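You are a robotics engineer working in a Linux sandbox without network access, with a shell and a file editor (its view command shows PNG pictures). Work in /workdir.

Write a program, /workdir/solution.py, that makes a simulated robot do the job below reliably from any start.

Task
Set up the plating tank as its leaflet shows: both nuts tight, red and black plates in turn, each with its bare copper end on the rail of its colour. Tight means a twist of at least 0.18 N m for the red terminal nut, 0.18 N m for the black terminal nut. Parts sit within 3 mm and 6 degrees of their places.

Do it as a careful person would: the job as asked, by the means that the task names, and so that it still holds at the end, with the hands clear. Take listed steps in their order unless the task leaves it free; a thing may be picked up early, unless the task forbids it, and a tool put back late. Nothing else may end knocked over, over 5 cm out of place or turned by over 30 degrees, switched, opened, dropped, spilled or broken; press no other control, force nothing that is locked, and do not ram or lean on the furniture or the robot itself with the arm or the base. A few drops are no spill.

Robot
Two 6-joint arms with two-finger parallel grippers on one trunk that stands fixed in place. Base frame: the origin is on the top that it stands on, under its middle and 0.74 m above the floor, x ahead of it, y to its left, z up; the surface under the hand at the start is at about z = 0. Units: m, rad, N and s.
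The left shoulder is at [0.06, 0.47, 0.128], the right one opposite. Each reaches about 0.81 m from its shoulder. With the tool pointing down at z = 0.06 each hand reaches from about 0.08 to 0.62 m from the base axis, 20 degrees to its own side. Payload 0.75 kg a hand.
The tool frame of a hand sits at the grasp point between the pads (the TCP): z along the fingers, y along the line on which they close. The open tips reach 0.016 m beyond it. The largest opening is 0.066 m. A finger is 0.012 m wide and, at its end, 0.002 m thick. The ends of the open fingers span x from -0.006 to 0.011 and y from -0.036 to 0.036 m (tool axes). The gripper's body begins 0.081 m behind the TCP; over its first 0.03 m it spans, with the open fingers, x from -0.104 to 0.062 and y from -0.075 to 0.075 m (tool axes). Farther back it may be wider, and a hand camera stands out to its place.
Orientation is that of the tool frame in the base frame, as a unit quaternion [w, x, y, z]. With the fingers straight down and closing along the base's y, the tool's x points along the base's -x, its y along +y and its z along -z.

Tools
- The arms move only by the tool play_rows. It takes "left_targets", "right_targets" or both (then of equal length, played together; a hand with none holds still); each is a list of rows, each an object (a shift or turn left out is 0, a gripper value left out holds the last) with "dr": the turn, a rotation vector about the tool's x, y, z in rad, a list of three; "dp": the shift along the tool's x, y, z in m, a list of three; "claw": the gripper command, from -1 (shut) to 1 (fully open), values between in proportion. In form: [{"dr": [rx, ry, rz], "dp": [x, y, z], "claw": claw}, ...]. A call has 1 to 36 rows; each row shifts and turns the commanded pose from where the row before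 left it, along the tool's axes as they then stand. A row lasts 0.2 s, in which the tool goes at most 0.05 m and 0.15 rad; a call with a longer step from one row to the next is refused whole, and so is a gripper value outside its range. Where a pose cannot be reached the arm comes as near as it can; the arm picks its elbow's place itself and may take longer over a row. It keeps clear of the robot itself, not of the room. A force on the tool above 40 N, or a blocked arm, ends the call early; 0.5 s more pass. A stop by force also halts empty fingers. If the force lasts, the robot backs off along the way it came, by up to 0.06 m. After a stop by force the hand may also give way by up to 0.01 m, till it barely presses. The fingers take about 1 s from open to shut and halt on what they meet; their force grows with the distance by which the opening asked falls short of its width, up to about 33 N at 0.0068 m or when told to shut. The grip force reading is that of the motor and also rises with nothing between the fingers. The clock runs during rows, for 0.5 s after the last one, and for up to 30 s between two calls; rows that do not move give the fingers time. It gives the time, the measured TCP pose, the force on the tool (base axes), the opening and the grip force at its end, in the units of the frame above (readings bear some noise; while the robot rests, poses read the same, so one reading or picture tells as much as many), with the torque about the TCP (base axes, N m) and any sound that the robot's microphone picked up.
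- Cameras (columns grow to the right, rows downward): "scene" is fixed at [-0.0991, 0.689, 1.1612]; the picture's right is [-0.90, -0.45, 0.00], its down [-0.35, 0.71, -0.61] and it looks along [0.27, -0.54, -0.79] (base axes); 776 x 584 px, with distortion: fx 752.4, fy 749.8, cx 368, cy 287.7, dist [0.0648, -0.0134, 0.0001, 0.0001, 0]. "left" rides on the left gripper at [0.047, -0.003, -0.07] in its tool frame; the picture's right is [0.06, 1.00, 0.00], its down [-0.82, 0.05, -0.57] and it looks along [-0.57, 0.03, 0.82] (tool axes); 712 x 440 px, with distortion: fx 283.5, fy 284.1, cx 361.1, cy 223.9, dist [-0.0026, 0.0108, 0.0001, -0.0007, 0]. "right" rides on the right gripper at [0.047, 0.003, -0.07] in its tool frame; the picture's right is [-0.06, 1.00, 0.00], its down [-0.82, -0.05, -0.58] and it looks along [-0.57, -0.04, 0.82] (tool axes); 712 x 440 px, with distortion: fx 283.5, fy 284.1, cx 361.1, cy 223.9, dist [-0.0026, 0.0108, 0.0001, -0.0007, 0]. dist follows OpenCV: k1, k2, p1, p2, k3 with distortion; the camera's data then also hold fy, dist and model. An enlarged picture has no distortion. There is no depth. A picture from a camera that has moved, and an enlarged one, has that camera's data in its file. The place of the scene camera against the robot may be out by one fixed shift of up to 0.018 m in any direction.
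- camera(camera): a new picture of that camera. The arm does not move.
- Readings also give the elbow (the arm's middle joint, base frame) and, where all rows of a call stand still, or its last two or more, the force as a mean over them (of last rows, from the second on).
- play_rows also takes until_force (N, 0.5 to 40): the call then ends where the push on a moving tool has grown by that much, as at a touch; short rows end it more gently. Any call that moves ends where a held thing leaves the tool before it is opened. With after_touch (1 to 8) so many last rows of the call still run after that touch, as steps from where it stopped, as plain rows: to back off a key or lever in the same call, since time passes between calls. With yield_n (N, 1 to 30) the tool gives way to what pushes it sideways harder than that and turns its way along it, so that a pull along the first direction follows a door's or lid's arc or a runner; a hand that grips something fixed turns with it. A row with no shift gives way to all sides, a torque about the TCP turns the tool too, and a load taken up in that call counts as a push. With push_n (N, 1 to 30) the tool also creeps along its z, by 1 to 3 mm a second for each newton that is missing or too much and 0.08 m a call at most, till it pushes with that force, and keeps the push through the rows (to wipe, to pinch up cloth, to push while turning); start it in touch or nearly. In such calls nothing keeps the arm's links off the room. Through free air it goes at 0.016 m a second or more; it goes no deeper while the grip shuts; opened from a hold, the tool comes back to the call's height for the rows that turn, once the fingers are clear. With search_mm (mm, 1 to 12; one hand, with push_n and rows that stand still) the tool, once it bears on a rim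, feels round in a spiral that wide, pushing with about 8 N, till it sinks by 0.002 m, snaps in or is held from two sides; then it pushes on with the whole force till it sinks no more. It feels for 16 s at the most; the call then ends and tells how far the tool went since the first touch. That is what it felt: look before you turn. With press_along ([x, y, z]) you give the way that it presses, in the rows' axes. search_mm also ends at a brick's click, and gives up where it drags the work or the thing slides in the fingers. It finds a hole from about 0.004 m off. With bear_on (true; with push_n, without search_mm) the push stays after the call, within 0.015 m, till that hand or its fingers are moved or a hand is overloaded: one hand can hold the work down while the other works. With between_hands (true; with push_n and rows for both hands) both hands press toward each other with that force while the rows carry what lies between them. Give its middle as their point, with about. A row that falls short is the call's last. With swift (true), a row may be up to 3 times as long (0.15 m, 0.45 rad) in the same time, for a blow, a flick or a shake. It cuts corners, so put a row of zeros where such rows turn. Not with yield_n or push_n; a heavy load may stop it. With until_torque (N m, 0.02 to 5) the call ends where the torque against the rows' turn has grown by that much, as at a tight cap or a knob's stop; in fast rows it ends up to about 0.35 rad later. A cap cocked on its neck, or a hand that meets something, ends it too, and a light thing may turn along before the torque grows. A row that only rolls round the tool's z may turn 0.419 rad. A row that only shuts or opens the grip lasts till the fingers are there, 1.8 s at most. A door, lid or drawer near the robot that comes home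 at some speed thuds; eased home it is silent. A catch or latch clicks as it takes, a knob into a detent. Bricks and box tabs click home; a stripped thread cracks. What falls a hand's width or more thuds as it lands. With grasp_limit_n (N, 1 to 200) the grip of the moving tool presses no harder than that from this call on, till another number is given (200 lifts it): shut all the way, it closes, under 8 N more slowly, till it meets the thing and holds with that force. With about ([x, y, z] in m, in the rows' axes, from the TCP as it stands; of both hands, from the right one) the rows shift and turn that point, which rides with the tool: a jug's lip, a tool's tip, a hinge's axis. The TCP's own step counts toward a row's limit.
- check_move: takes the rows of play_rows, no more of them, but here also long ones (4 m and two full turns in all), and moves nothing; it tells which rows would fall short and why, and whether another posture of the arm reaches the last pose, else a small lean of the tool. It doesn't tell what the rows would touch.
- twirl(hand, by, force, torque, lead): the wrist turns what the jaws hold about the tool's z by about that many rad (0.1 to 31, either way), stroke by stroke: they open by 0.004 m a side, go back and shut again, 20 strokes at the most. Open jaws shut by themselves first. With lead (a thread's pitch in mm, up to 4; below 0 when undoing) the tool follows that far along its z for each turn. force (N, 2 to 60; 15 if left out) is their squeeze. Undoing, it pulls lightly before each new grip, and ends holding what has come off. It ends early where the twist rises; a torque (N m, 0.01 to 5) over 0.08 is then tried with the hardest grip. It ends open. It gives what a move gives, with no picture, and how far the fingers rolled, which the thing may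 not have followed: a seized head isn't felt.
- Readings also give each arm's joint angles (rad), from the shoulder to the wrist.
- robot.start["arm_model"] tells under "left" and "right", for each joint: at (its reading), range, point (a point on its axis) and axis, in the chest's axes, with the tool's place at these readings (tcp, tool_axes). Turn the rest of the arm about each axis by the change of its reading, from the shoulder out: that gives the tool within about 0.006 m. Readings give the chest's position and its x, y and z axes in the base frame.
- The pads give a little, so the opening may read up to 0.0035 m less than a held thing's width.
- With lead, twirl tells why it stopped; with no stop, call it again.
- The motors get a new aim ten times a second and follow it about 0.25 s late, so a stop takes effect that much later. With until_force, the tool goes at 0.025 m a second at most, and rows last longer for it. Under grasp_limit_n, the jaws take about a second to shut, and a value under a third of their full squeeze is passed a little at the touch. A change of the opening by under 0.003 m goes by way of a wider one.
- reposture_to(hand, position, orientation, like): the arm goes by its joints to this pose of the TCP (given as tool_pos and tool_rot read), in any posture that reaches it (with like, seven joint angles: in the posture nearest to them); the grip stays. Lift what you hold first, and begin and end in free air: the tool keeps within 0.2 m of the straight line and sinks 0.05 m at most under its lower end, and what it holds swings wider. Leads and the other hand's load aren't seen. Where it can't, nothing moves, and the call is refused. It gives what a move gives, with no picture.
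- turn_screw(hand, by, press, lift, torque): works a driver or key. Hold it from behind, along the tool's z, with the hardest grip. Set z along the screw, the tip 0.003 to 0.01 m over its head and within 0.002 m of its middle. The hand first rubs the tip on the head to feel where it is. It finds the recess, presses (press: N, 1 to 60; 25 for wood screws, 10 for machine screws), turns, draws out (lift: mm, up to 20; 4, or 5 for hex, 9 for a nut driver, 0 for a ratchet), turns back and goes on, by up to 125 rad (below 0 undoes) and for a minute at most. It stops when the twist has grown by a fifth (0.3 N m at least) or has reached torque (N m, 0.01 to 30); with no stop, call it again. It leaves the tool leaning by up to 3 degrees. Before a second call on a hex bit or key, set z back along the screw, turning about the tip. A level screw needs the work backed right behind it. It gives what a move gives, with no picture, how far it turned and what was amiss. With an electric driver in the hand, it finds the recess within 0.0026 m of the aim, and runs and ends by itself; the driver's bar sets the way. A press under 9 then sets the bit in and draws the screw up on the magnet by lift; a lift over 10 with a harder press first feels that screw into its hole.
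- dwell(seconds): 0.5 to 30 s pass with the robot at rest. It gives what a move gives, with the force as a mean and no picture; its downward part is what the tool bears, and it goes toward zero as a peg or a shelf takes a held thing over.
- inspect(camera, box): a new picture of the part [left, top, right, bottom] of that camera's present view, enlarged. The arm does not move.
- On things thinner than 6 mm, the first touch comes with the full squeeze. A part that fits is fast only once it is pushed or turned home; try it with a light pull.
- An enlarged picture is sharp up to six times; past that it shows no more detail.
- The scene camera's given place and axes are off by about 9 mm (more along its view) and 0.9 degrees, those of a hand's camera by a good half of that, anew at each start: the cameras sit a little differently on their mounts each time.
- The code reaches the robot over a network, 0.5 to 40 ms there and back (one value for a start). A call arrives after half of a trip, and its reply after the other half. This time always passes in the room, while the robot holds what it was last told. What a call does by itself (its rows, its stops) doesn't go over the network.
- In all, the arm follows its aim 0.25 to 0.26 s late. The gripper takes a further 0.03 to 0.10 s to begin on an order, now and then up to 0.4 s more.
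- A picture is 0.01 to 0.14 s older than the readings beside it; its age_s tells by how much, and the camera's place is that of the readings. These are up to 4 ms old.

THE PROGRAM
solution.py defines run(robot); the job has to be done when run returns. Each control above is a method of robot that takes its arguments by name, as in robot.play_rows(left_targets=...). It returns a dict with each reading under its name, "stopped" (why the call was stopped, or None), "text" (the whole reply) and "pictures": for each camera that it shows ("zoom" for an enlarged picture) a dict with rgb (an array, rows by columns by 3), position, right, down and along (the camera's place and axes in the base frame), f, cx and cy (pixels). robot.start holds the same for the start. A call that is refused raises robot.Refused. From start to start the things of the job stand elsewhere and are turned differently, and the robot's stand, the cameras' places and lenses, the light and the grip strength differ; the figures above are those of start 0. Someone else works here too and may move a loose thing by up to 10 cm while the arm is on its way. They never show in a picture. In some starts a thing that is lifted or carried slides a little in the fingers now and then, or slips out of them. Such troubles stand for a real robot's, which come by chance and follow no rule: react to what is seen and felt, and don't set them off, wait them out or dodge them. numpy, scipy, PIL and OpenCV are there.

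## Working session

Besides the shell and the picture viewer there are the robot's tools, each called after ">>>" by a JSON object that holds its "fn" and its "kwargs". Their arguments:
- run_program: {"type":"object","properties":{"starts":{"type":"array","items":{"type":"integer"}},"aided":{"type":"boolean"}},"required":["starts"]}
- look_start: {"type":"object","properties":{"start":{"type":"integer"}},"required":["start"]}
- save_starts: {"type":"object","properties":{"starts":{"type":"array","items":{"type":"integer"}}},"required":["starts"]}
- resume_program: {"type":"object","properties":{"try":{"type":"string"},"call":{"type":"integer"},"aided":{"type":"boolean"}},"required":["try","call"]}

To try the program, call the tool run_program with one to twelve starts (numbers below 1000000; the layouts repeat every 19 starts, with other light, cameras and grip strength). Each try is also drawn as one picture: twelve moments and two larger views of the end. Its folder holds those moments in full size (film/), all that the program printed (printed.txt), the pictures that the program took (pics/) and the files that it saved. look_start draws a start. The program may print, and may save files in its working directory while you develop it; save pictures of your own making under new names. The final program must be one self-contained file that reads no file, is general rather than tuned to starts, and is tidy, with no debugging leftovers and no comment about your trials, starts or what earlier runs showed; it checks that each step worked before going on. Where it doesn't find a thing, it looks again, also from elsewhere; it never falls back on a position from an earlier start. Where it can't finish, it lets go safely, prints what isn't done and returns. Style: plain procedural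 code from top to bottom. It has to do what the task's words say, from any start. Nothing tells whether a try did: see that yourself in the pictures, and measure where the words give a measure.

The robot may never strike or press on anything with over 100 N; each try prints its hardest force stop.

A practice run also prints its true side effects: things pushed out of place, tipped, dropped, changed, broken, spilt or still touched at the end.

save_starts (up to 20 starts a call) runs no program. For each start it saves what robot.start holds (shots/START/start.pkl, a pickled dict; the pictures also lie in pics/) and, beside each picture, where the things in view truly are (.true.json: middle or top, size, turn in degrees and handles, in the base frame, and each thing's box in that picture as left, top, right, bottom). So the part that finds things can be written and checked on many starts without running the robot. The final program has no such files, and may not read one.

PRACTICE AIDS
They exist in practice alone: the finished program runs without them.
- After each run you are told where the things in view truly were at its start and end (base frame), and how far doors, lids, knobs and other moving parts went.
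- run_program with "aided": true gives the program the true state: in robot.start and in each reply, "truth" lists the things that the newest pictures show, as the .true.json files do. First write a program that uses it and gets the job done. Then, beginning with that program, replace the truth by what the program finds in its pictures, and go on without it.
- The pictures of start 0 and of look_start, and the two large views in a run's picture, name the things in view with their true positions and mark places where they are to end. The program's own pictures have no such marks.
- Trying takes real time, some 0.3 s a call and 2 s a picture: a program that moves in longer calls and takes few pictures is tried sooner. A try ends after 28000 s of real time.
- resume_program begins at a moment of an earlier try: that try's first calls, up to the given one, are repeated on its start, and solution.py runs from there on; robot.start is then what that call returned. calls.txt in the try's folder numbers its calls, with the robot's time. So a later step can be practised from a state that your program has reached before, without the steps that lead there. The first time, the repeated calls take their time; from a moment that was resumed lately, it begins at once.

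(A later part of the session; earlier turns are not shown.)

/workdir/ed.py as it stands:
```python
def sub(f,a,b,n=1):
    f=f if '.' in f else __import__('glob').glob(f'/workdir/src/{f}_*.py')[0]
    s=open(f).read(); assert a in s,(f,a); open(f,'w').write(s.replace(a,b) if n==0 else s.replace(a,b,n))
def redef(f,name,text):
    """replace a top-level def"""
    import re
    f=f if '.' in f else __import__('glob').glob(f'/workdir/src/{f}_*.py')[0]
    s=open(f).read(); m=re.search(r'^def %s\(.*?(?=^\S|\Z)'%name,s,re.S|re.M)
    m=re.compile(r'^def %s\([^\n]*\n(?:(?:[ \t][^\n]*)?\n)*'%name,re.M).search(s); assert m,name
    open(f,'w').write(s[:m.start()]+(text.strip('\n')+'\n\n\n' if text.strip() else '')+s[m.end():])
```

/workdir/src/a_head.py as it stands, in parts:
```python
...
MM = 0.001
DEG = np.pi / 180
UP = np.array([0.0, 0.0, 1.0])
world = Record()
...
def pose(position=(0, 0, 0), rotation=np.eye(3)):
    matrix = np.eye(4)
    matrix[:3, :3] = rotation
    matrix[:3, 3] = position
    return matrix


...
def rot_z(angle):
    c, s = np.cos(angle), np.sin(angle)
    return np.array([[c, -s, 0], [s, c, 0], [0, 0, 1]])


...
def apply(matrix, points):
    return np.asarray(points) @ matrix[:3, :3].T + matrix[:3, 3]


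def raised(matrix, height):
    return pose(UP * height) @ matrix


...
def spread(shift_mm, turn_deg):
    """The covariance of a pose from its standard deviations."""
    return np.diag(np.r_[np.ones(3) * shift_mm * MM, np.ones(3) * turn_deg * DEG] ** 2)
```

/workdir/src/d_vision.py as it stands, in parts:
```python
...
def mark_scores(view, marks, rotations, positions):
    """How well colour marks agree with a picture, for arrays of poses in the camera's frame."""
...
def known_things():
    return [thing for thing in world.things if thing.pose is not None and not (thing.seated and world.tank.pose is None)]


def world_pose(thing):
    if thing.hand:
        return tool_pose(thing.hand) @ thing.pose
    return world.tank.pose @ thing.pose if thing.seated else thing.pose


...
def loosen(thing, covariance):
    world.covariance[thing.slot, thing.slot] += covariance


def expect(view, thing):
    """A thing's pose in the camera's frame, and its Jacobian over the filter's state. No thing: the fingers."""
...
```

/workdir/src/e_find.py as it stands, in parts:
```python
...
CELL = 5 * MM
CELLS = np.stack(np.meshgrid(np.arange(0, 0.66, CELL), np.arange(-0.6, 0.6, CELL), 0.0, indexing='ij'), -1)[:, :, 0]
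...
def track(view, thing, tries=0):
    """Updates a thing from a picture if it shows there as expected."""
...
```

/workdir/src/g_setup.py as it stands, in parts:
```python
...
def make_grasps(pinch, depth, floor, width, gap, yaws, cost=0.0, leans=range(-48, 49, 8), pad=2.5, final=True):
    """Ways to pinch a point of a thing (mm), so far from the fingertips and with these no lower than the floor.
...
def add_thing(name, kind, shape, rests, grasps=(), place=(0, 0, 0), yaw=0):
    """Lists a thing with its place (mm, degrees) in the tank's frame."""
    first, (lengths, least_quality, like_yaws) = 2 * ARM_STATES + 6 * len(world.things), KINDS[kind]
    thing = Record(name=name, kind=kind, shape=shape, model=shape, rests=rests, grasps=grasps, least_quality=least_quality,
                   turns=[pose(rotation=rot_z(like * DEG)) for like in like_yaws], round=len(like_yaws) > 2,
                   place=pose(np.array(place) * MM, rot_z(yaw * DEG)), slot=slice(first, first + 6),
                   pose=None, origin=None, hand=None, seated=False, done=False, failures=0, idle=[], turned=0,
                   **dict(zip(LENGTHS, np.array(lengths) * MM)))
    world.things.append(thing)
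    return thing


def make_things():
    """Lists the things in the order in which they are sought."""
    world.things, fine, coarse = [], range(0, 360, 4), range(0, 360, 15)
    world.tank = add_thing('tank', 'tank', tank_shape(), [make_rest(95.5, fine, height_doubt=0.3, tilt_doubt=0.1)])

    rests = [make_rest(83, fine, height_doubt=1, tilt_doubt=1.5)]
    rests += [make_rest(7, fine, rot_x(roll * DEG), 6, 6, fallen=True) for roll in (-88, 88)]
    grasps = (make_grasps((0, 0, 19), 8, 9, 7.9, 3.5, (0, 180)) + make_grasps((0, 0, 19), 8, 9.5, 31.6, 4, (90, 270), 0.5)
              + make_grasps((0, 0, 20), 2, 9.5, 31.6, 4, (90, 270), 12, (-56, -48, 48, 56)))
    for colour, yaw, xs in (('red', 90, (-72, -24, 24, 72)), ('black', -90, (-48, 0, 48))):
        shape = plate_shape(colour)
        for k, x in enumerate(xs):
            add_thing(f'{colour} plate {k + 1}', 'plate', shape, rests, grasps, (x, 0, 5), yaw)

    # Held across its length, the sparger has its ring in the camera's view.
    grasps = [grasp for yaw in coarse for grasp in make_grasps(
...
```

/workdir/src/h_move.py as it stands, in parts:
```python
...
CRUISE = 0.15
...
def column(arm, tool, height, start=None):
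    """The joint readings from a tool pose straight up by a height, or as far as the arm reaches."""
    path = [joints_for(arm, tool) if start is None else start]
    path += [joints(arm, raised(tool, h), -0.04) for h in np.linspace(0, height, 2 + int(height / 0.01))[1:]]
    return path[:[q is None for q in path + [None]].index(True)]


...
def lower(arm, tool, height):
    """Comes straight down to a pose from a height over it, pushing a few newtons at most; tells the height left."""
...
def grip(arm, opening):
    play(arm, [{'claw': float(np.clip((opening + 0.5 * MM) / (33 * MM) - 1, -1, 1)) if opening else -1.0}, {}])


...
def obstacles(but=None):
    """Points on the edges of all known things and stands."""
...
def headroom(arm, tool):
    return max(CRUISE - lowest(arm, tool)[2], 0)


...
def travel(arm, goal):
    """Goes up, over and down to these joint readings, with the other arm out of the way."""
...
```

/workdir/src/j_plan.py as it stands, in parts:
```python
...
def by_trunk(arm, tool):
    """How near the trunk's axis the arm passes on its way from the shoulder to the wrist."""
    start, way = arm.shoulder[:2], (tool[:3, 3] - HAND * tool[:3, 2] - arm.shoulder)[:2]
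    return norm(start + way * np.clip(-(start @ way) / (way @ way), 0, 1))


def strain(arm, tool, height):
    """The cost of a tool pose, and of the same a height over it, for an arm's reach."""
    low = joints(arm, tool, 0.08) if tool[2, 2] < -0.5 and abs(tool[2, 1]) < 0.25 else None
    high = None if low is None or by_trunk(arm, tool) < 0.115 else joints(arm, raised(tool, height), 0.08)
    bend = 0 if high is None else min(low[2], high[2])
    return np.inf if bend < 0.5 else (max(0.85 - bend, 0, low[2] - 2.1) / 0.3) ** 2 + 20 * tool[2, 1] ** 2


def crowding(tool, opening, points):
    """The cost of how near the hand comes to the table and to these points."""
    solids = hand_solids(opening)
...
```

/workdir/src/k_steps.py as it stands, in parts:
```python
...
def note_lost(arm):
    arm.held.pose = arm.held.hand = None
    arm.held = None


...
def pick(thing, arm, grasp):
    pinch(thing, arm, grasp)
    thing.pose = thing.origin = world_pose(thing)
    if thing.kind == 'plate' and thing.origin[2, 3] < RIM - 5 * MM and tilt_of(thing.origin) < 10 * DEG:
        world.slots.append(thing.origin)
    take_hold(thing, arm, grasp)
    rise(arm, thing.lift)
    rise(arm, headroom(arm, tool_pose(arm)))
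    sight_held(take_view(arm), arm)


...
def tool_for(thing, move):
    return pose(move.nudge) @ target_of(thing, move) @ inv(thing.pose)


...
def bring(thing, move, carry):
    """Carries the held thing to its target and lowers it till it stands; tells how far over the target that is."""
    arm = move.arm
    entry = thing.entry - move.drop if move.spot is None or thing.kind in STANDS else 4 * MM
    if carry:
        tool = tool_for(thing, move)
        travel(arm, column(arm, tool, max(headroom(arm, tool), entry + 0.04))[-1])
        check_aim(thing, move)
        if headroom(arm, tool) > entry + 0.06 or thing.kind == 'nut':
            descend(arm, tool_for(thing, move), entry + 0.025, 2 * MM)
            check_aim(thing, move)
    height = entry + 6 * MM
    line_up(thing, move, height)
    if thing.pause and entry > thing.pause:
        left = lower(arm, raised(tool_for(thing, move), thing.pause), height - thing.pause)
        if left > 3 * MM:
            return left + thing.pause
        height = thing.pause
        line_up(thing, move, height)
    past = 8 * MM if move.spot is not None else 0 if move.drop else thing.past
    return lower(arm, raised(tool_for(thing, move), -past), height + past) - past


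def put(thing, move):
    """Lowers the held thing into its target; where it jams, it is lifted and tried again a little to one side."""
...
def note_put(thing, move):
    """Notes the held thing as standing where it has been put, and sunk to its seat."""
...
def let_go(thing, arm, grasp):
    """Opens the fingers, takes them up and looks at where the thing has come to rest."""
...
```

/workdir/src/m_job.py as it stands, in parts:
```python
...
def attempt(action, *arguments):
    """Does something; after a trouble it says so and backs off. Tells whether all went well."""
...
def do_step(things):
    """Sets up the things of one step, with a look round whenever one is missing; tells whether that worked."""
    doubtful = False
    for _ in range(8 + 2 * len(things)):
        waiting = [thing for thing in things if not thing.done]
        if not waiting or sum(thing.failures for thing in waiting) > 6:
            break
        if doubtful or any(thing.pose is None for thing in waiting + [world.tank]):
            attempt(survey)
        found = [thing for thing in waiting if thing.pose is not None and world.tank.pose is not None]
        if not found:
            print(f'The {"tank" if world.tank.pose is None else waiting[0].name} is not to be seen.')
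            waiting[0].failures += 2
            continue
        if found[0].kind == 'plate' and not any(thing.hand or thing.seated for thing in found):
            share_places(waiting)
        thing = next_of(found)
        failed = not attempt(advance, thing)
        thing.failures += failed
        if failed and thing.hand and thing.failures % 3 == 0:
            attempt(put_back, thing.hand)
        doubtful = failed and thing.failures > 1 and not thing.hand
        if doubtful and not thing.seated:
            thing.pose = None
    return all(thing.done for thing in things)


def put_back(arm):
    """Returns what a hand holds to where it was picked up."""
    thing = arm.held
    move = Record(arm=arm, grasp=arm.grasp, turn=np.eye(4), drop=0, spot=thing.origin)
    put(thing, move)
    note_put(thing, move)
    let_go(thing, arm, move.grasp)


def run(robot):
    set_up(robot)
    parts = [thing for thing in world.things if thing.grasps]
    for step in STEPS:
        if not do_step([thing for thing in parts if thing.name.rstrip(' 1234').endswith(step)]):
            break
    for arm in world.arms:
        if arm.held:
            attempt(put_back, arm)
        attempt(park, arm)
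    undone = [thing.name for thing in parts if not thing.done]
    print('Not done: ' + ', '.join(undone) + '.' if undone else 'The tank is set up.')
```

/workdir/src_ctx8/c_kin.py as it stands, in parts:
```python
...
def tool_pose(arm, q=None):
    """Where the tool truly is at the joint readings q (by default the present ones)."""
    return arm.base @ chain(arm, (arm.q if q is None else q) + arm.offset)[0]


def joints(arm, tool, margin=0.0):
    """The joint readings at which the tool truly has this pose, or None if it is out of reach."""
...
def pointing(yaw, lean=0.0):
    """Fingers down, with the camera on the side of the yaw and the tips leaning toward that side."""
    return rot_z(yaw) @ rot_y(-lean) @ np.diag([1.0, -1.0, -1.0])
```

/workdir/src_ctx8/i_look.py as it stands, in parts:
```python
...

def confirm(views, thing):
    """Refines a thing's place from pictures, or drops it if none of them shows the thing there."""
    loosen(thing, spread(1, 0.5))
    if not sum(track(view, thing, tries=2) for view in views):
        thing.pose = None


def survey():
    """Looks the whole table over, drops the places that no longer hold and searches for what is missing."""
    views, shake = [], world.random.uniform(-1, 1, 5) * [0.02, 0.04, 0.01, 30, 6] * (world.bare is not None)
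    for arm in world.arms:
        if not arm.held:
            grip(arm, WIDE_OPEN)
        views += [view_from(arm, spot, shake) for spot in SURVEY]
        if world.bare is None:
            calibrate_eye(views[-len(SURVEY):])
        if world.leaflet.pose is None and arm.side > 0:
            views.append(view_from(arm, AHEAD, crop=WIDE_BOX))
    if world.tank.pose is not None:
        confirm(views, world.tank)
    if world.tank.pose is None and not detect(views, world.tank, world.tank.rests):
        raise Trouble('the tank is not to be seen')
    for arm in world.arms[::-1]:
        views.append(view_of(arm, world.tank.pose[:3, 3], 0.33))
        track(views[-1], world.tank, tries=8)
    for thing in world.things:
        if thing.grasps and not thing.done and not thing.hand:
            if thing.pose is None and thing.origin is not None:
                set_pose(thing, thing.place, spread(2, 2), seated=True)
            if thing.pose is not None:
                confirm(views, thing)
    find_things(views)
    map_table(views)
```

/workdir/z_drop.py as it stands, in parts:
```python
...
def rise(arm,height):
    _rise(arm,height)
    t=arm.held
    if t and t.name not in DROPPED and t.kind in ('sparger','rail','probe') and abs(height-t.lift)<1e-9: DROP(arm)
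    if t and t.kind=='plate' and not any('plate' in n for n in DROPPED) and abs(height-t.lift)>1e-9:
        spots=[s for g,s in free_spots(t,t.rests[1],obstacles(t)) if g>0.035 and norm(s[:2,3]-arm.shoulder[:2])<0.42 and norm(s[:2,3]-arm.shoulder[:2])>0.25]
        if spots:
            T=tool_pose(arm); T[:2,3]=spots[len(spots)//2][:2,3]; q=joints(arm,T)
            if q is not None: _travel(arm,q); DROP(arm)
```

```bash
cd /workdir && cat > /tmp/p5.py <<'E'
import sys; sys.path.insert(0,'/workdir')
from ed import *
# own colour
redef('e','misled','''
def own_colour(view, thing, placed):
    """How well a picture shows a thing's chief colour where a pose in the camera's frame puts it; 0.4 out of view."""
    return mark_scores(view, thing.shape.marks[:1], placed[:3, :3], placed[:3, 3])


def misled(view, thing, fit):
    """Whether a poor fit has caught on the wrong edges: the thing's colour is missing, or it lies farther along."""
    if not thing.grasps or thing.hand or fit.quality > 0.8 or (thing.seated and thing.kind == 'probe'):
        return False
    shifts = np.arange(-100, 101, 4) * MM
    scores = mark_scores(view, thing.shape.marks, fit.placed[:3, :3], apply(fit.placed, shifts[:, None] * [1, 0, 0]))
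    gain = scores.max() / scores[abs(shifts) < 5 * MM].max()
    return (own_colour(view, thing, fit.placed) < 0.2
            or (thing.kind in ('sparger', 'rail') and gain > 1.8 + 1.2 * thing.seated + 0.3 * thing.failures))
''')
redef('i','confirm','''
def confirm(views, thing):
    """Refines a thing's place from pictures, or drops it if none of them shows the thing there."""
    loosen(thing, spread(1, 0.5))
    coloured = thing is world.tank or any(own_colour(view, thing, expect(view, thing)[0]) > 0.5 for view in views)
    if not coloured or not sum(track(view, thing, tries=2) for view in views):
        thing.pose = None
''')
sub('i',"if thing.pose is None and thing.origin is not None:","if thing.pose is None and thing.arrived:")
sub('g',"seated=False, done=False,","seated=False, arrived=False, done=False,")
sub('k',"""    thing.pose = thing.origin = world_pose(thing)
""","""    thing.pose = thing.origin = world_pose(thing)
    thing.arrived = thing.seated
""")
sub('k',"""    if carry:
        tool = tool_for(thing, move)
        travel(arm, column(arm, tool, max(headroom(arm, tool), entry + 0.04))[-1])
""","""    if carry:
        tool, thing.arrived = tool_for(thing, move), move.spot is None
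        travel(arm, column(arm, tool, max(headroom(arm, tool), entry + 0.04))[-1])
""")
redef('j','strain','''
def strain(arm, tool, height):
    """The cost of a tool pose, and of the same a height over it, for an arm's reach and for its camera's view."""
    low = joints(arm, tool, 0.08) if tool[2, 2] < -0.5 and abs(tool[2, 1]) < 0.25 else None
    high = None if low is None or by_trunk(arm, tool) < 0.115 else joints(arm, raised(tool, height), 0.08)
    if high is None or min(low[2], high[2]) < 0.5:
        return np.inf
    stretch, gaze = max(0.85 - min(low[2], high[2]), 0, low[2] - 2.1), max(0.55 + (tool @ arm.eye)[2, 2], 0)
    return (stretch / 0.3) ** 2 + (gaze / 0.2) ** 2 + 20 * tool[2, 1] ** 2
''')
sub('g',"""    grasps = (make_grasps((0, 0, 19), 8, 9, 7.9, 3.5, (0, 180)) + make_grasps""","""    grasps = (make_grasps((0, 0, 19), 8, 9, 7.9, 3.5, (0, 180), 0, range(-32, 49, 8))
              + make_grasps((0, 0, 19), 8, 9, 7.9, 3.5, (0, 180), 14, (-40, -48))
              + make_grasps""")
redef('j','free_spots','''
def room_on_table(points):
    """For each cell of the table: how far it is from these points and from all that is not bare."""
    bare = world.bare.copy()
    taken = np.rint((points[points[:, 2] < CRUISE] - CELLS[0, 0])[:, :2] / CELL).astype(int)
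    bare[tuple(np.clip(taken, 0, np.array(bare.shape) - 1).T)] = False
    return cv2.distanceTransform(np.pad(bare[1:-1, 1:-1], 1).astype('u1'), cv2.DIST_L2, 3) * CELL


def free_spots(thing, rest, points):
    """Poses in a rest on the bare table, or in the rack's empty slots, each with the room around it."""
    if thing.kind == 'plate':
        return [(1, slot @ pose(rotation=rot_z(yaw))) for slot in world.slots for yaw in (0, np.pi)
                if all(norm(world_pose(other)[:3, 3] - slot[:3, 3]) > 0.015 for other in known_things())]
    room, edges = room_on_table(points), thing.shape.points @ rest.rotation.T
    footprint = np.unique((edges * [1, 1, 0] / CELL / 2).round(), axis=0) * CELL * 2
    middles, spots = CELLS[::3, ::3][room[::3, ::3] > 0] - UP * edges[:, 2].min(), []
    for yaw in np.arange(0, 360, 15 if len(rest.yaws) > 1 else 360) * DEG:
        cells = np.rint((middles[:, None] + footprint @ rot_z(yaw).T - CELLS[0, 0])[..., :2] / CELL).astype(int)
        cells = np.clip(cells, 0, np.array(room.shape) - 1)
        least = room[cells[..., 0], cells[..., 1]].min(1)
        spots += [(gap, pose(middle, rot_z(yaw) @ rest.rotation)) for gap, middle in zip(least, middles) if gap > 12 * MM]
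    return spots
''')
redef('m','put_back','''
def put_back(arm):
    """Returns what a hand holds to where it was picked up."""
    thing = arm.held
    move = Record(arm=arm, grasp=arm.grasp, turn=np.eye(4), drop=0, spot=thing.origin)
    put(thing, move)
    note_put(thing, move)
    let_go(thing, arm, move.grasp)


def set_down(arm):
    """Lowers what a hand holds by feel onto the roomiest spot of the table, and lets go of it."""
    room = room_on_table(obstacles())[::4, ::4].ravel()
    tools = [(pose(cell + UP * 0.015, pointing(yaw * DEG)), gap) for cell, gap in zip(CELLS[::4, ::4].reshape(-1, 3), room)
             for yaw in (0, 90, 180, 270) if gap > 0.02]
    tool = min(tools, key=lambda entry: strain(arm, entry[0], CRUISE) - entry[1] / 0.01)[0]
    travel(arm, column(arm, tool, CRUISE)[-1])
    lower(arm, tool, tool_pose(arm)[2, 3] - tool[2, 3])
    grip(arm, arm.opening + 15 * MM)
    note_lost(arm)
    rise(arm, headroom(arm, tool_pose(arm)))


def empty_hand(arm):
    for way in (put_back, set_down):
        if arm.held:
            attempt(way, arm)
''')
sub('m',"            attempt(put_back, thing.hand)\n","            empty_hand(thing.hand)\n")
sub('m',"""        if arm.held:
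            attempt(put_back, arm)
        attempt(park""","""        empty_hand(arm)
        attempt(park""")
E
python /tmp/p5.py; export OMP_NUM_THREADS=1 OPENBLAS_NUM_THREADS=1; (python t29.py runs/027_start15[2345789] runs/027_start160 runs/022_start118 runs/022_start123 > /tmp/o1 2>&1 &); timeout 560 python t29.py runs/027_start16[469] runs/027_start170 runs/022_start12[45] runs/024_start1{27,29,30} > /tmp/o2 2>&1; sleep 20; cat /tmp/o1 /tmp/o2
```

```text
152 red nut:R-40>(0.51,-0.49,0)>R0/10 | heater:L-24/6 | probe:L-24/2 | thermometer:L-16/1 20s
153 sparger:L8>(0.15,-0.07,0)>R0/0 | heater:L-32/5 | probe:L0/1 | thermometer:L0/0 18s
154 red nut:L-22/20 | black nut:L-16>(0.18,0.02,0)>R-15/15 | heater:L0/0 | probe:L-32/6 | thermometer:L-32 drop8/8 15s
155 black nut:R-4>(0.53,-0.51,0)>R0/14 | heater:L0/0 | probe:L-16/2 | thermometer:L-24/4 26s
157 heater:L0/0 | probe:L-8/1 | thermometer:L0/0 12s
158 red nut:L-8>(0.20,0.09,0)>R0/4 | black nut:L-64>(0.17,0.17,0)>L0/11 | heater:L-24/5 | probe:L-8/1 | thermometer:L0/0 31s
159 red nut:L0>(0.15,0.00,0)>R0/1 | heater:L0/1 | probe:R-16/2 | thermometer:R-24/3 21s
160 black nut:L40>(0.53,0.50,47)>L-16/15 | heater:L0/0 | probe:L-8/1 | thermometer:L-16/1 25s
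118 black plate 1:R0>(0.27,-0.04,0)>L-8w/2 | black plate 2:L48w/9 | heater:L0/0 | probe:L8/1 | thermometer:L0/0 15s
123 red nut:L-8>(0.15,0.15,0)>L0/5 | red plate 2:R0>(0.24,-0.20,0)>L48w/11 | black plate 1:R-40w/11 | heater:L-24/2 | probe:L0/1 | thermometer:L0/0 21s
164 red nut:L0>(0.14,0.09,0)>R0/0 | heater:L0/0 | probe:R-24/4 | thermometer:L-32 drop8/9 20s
166 red nut:L-8>(0.14,0.11,0)>R0/1 | black nut:L4>(0.07,0.17,0)>L0/44 | heater:L0/0 | probe:L8/1 | thermometer:L0/0 33s
169 sparger:L0>(0.14,0.06,0)>R0/0 | red rail:L8>(0.17,0.09,0)>R0/3 | heater:R-32/5 | probe:R-16/2 | thermometer:L-16/2 16s
170 sparger:L0>(0.12,0.15,0)>R0/1 | red rail:L0>(0.17,0.15,0)>R-16/3 | red nut:L0>(0.21,0.03,0)>R0/0 | heater:R-32/5 | probe:R-24/2 | thermometer:L-16/2 21s
124 red rail:L16>(0.17,0.27,0)>R-40/12 | red nut:L16>(0.17,0.05,0)>R0/2 | heater:R-40 drop8/11 | probe:L-24/2 | thermometer:L-16/1 25s
125 red nut:L80>(0.51,0.45,47)>L-16/13 | heater:L0/0 | probe:L-24 drop8/7 | thermometer:L-24 drop8/6 29s
127 red nut:L0>(0.14,0.09,0)>R0/0 | heater:R-40 drop8/11 | probe:L8/1 | thermometer:L0/0 16s
129 red nut:L0>(0.15,0.09,0)>R0/0 | black nut:L-20>(0.10,0.15,0)>L0/14 | heater:L-24/3 | probe:L8/1 | thermometer:L0/0 35s
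130 red rail:L0>(0.17,0.08,0)>R0/3 | red nut:R-8>(0.48,-0.43,0)>R0/1 | heater:R-32/5 | probe:R-24/2 | thermometer:L-16/2 23s
```

```bash
cd /workdir && ls && ls src && cat mk.sh && cat z_e8.py && cat z_dev.py && wc -l src/*.py
```

```text
__pycache__
ba.py
dev.py
e1.py
e2.py
e3.py
e4.py
e5.py
e6.py
ed.py
exp_base.py
exp_kin.py
fin.py
kin0.py
kin_test.py
lg.sh
mk.sh
mod0.py
mont.py
off.py
pics
plot.py
pm.py
runs
shots
solution.py
src
src_ctx3
src_ctx5
src_ctx6
src_ctx7
src_ctx8
start0
survey
sv.py
t1.py
t10.py
t11.py
t12.py
t13.py
t14.py
t15.py
t16.py
t17.py
t18.py
t19.py
t2.py
t20.py
t21.py
t22.py
t23.py
t24.py
t25.py
t26.py
t27.py
t28.py
t29.py
t3.py
t30.py
t31.py
t32.py
t33.py
t34.py
t35.py
t36.py
t37.py
t4.py
t5.py
t6.py
t7.py
t8.py
t9.py
v
vis0.py
z_dev.py
z_drop.py
z_e10.py
z_e11.py
z_e12.py
z_e13.py
z_e7.py
z_e8.py
z_e9.py
z_res.py
a_head.py
b_shapes.py
c_kin.py
d_vision.py
e_find.py
g_setup.py
h_move.py
i_look.py
j_plan.py
k_steps.py
l_nuts.py
m_job.py
#!/bin/bash
cd /workdir; cat src/[a-y]_*.py z_dev.py "$@" > solution.py; python -m py_compile solution.py
_run=run
def run(robot):
    _run(Counter(robot)); DEBUG('END','t',DEV.t,'cpu',time.process_time())
    for arm in world.arms:
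        if not arm.held and world.tank.pose is not None:
            attempt(grip,arm,WIDE_OPEN); attempt(view_of,arm,world.tank.pose[:3,3],0.3); attempt(park,arm)
import pickle, time, os, copy
np.set_printoptions(precision=4, suppress=True, linewidth=200)
LOGF=None; DEV=Record(calls=0,t=0,pics=0)
def DEBUG(tag,*a):
    global LOGF
    if LOGF is None: LOGF=open('debug.txt','w',buffering=1)
    print(tag,*[(np.round(x,2) if np.ndim(x)==0 else np.round(x,1)) if not isinstance(x,str) else x for x in a],file=LOGF)
class Counter:
    def __init__(s,r): s.r=r; s.start=r.start; s.Refused=r.Refused
    def __getattr__(s,n):
        def call(**k):
            out=getattr(s.r,n)(**k); DEV.calls+=1; DEV.t=out.get('t',DEV.t); DEV.last=out
            if out.get('stopped'): DEBUG('STOP',n,DEV.calls,out['text'][:300])
            return out
        return call
def STATE():
    ix=lambda x,L: None if x is None else [x is y for y in L].index(True)
    return dict(cov=world.covariance.astype('f8'),slots=list(world.slots),stands=[(k,s.corners,m) for k,s,m in world.stands[3:]],
      things=[dict(pose=t.pose,hand=ix(t.hand,world.arms),seated=t.seated,done=t.done,place=t.place,origin=t.origin,failures=t.failures,idle=list(t.idle),turned=t.turned) for t in world.things],
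      arms=[{k:(ix(v,world.things) if k=='held' else v) for k,v in vars(a).items()} for a in world.arms],bare=None if world.bare is None else np.packbits(world.bare),calls=DEV.calls)
def RESTORE(S):
    world.covariance=S['cov'].copy(); world.slots=list(S['slots']); world.stands=world.stands[:3]+[(k,make_shape([('white',c/MM)]),m) for k,c,m in S['stands']]
    world.bare=None if S['bare'] is None else np.unpackbits(S['bare'])[:CELLS[...,0].size].reshape(CELLS.shape[:2])>0
    for t,d in zip(world.things,S['things']):
        vars(t).update(d); t.hand=None if d['hand'] is None else world.arms[d['hand']]
    for a,d in zip(world.arms,S['arms']):
        vars(a).update(d); a.held=None if d['held'] is None else world.things[d['held']]
    DEV.calls=S['calls']; key=tuple(t.name for t in world.things if t.done)
    if key!=getattr(world,'mkey',None) or True: world.tank.model=tank_shape([t for t in world.things if t.done]); world.mkey=key
def CHECKPOINT(name):
    DEBUG('=====',name,'call',DEV.calls,'t',DEV.t,'cpu',time.process_time()); os.makedirs('st',exist_ok=True); pickle.dump(STATE(),open(f'st/c{DEV.calls}.pkl','wb'))
_take_view=take_view
def take_view(arm,crop=WIDE_BOX):
    v=_take_view(arm,crop); DEV.pics+=1; os.makedirs('st',exist_ok=True); DEBUG('view',DEV.pics,arm.name,'call',DEV.calls,tool_pose(arm)[:3,3]*1000)
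    pickle.dump(dict(S=STATE(),arm=arm.name,q=v.q,opening=arm.opening,f=v.f,c=v.centre,png=cv2.imencode('.png',v.image.astype('u1'))[1]),open(f'st/v{DEV.pics}.pkl','wb'))
    return v
   95 src/a_head.py
  158 src/b_shapes.py
   57 src/c_kin.py
  255 src/d_vision.py
  205 src/e_find.py
  134 src/g_setup.py
  235 src/h_move.py
   72 src/i_look.py
  162 src/j_plan.py
  207 src/k_steps.py
  102 src/l_nuts.py
  145 src/m_job.py
 1827 total
```

```bash
cd /workdir && ./mk.sh z_e8.py && wc -l solution.py && cp -r src src_ctx9
```

```text
1869 solution.py
```

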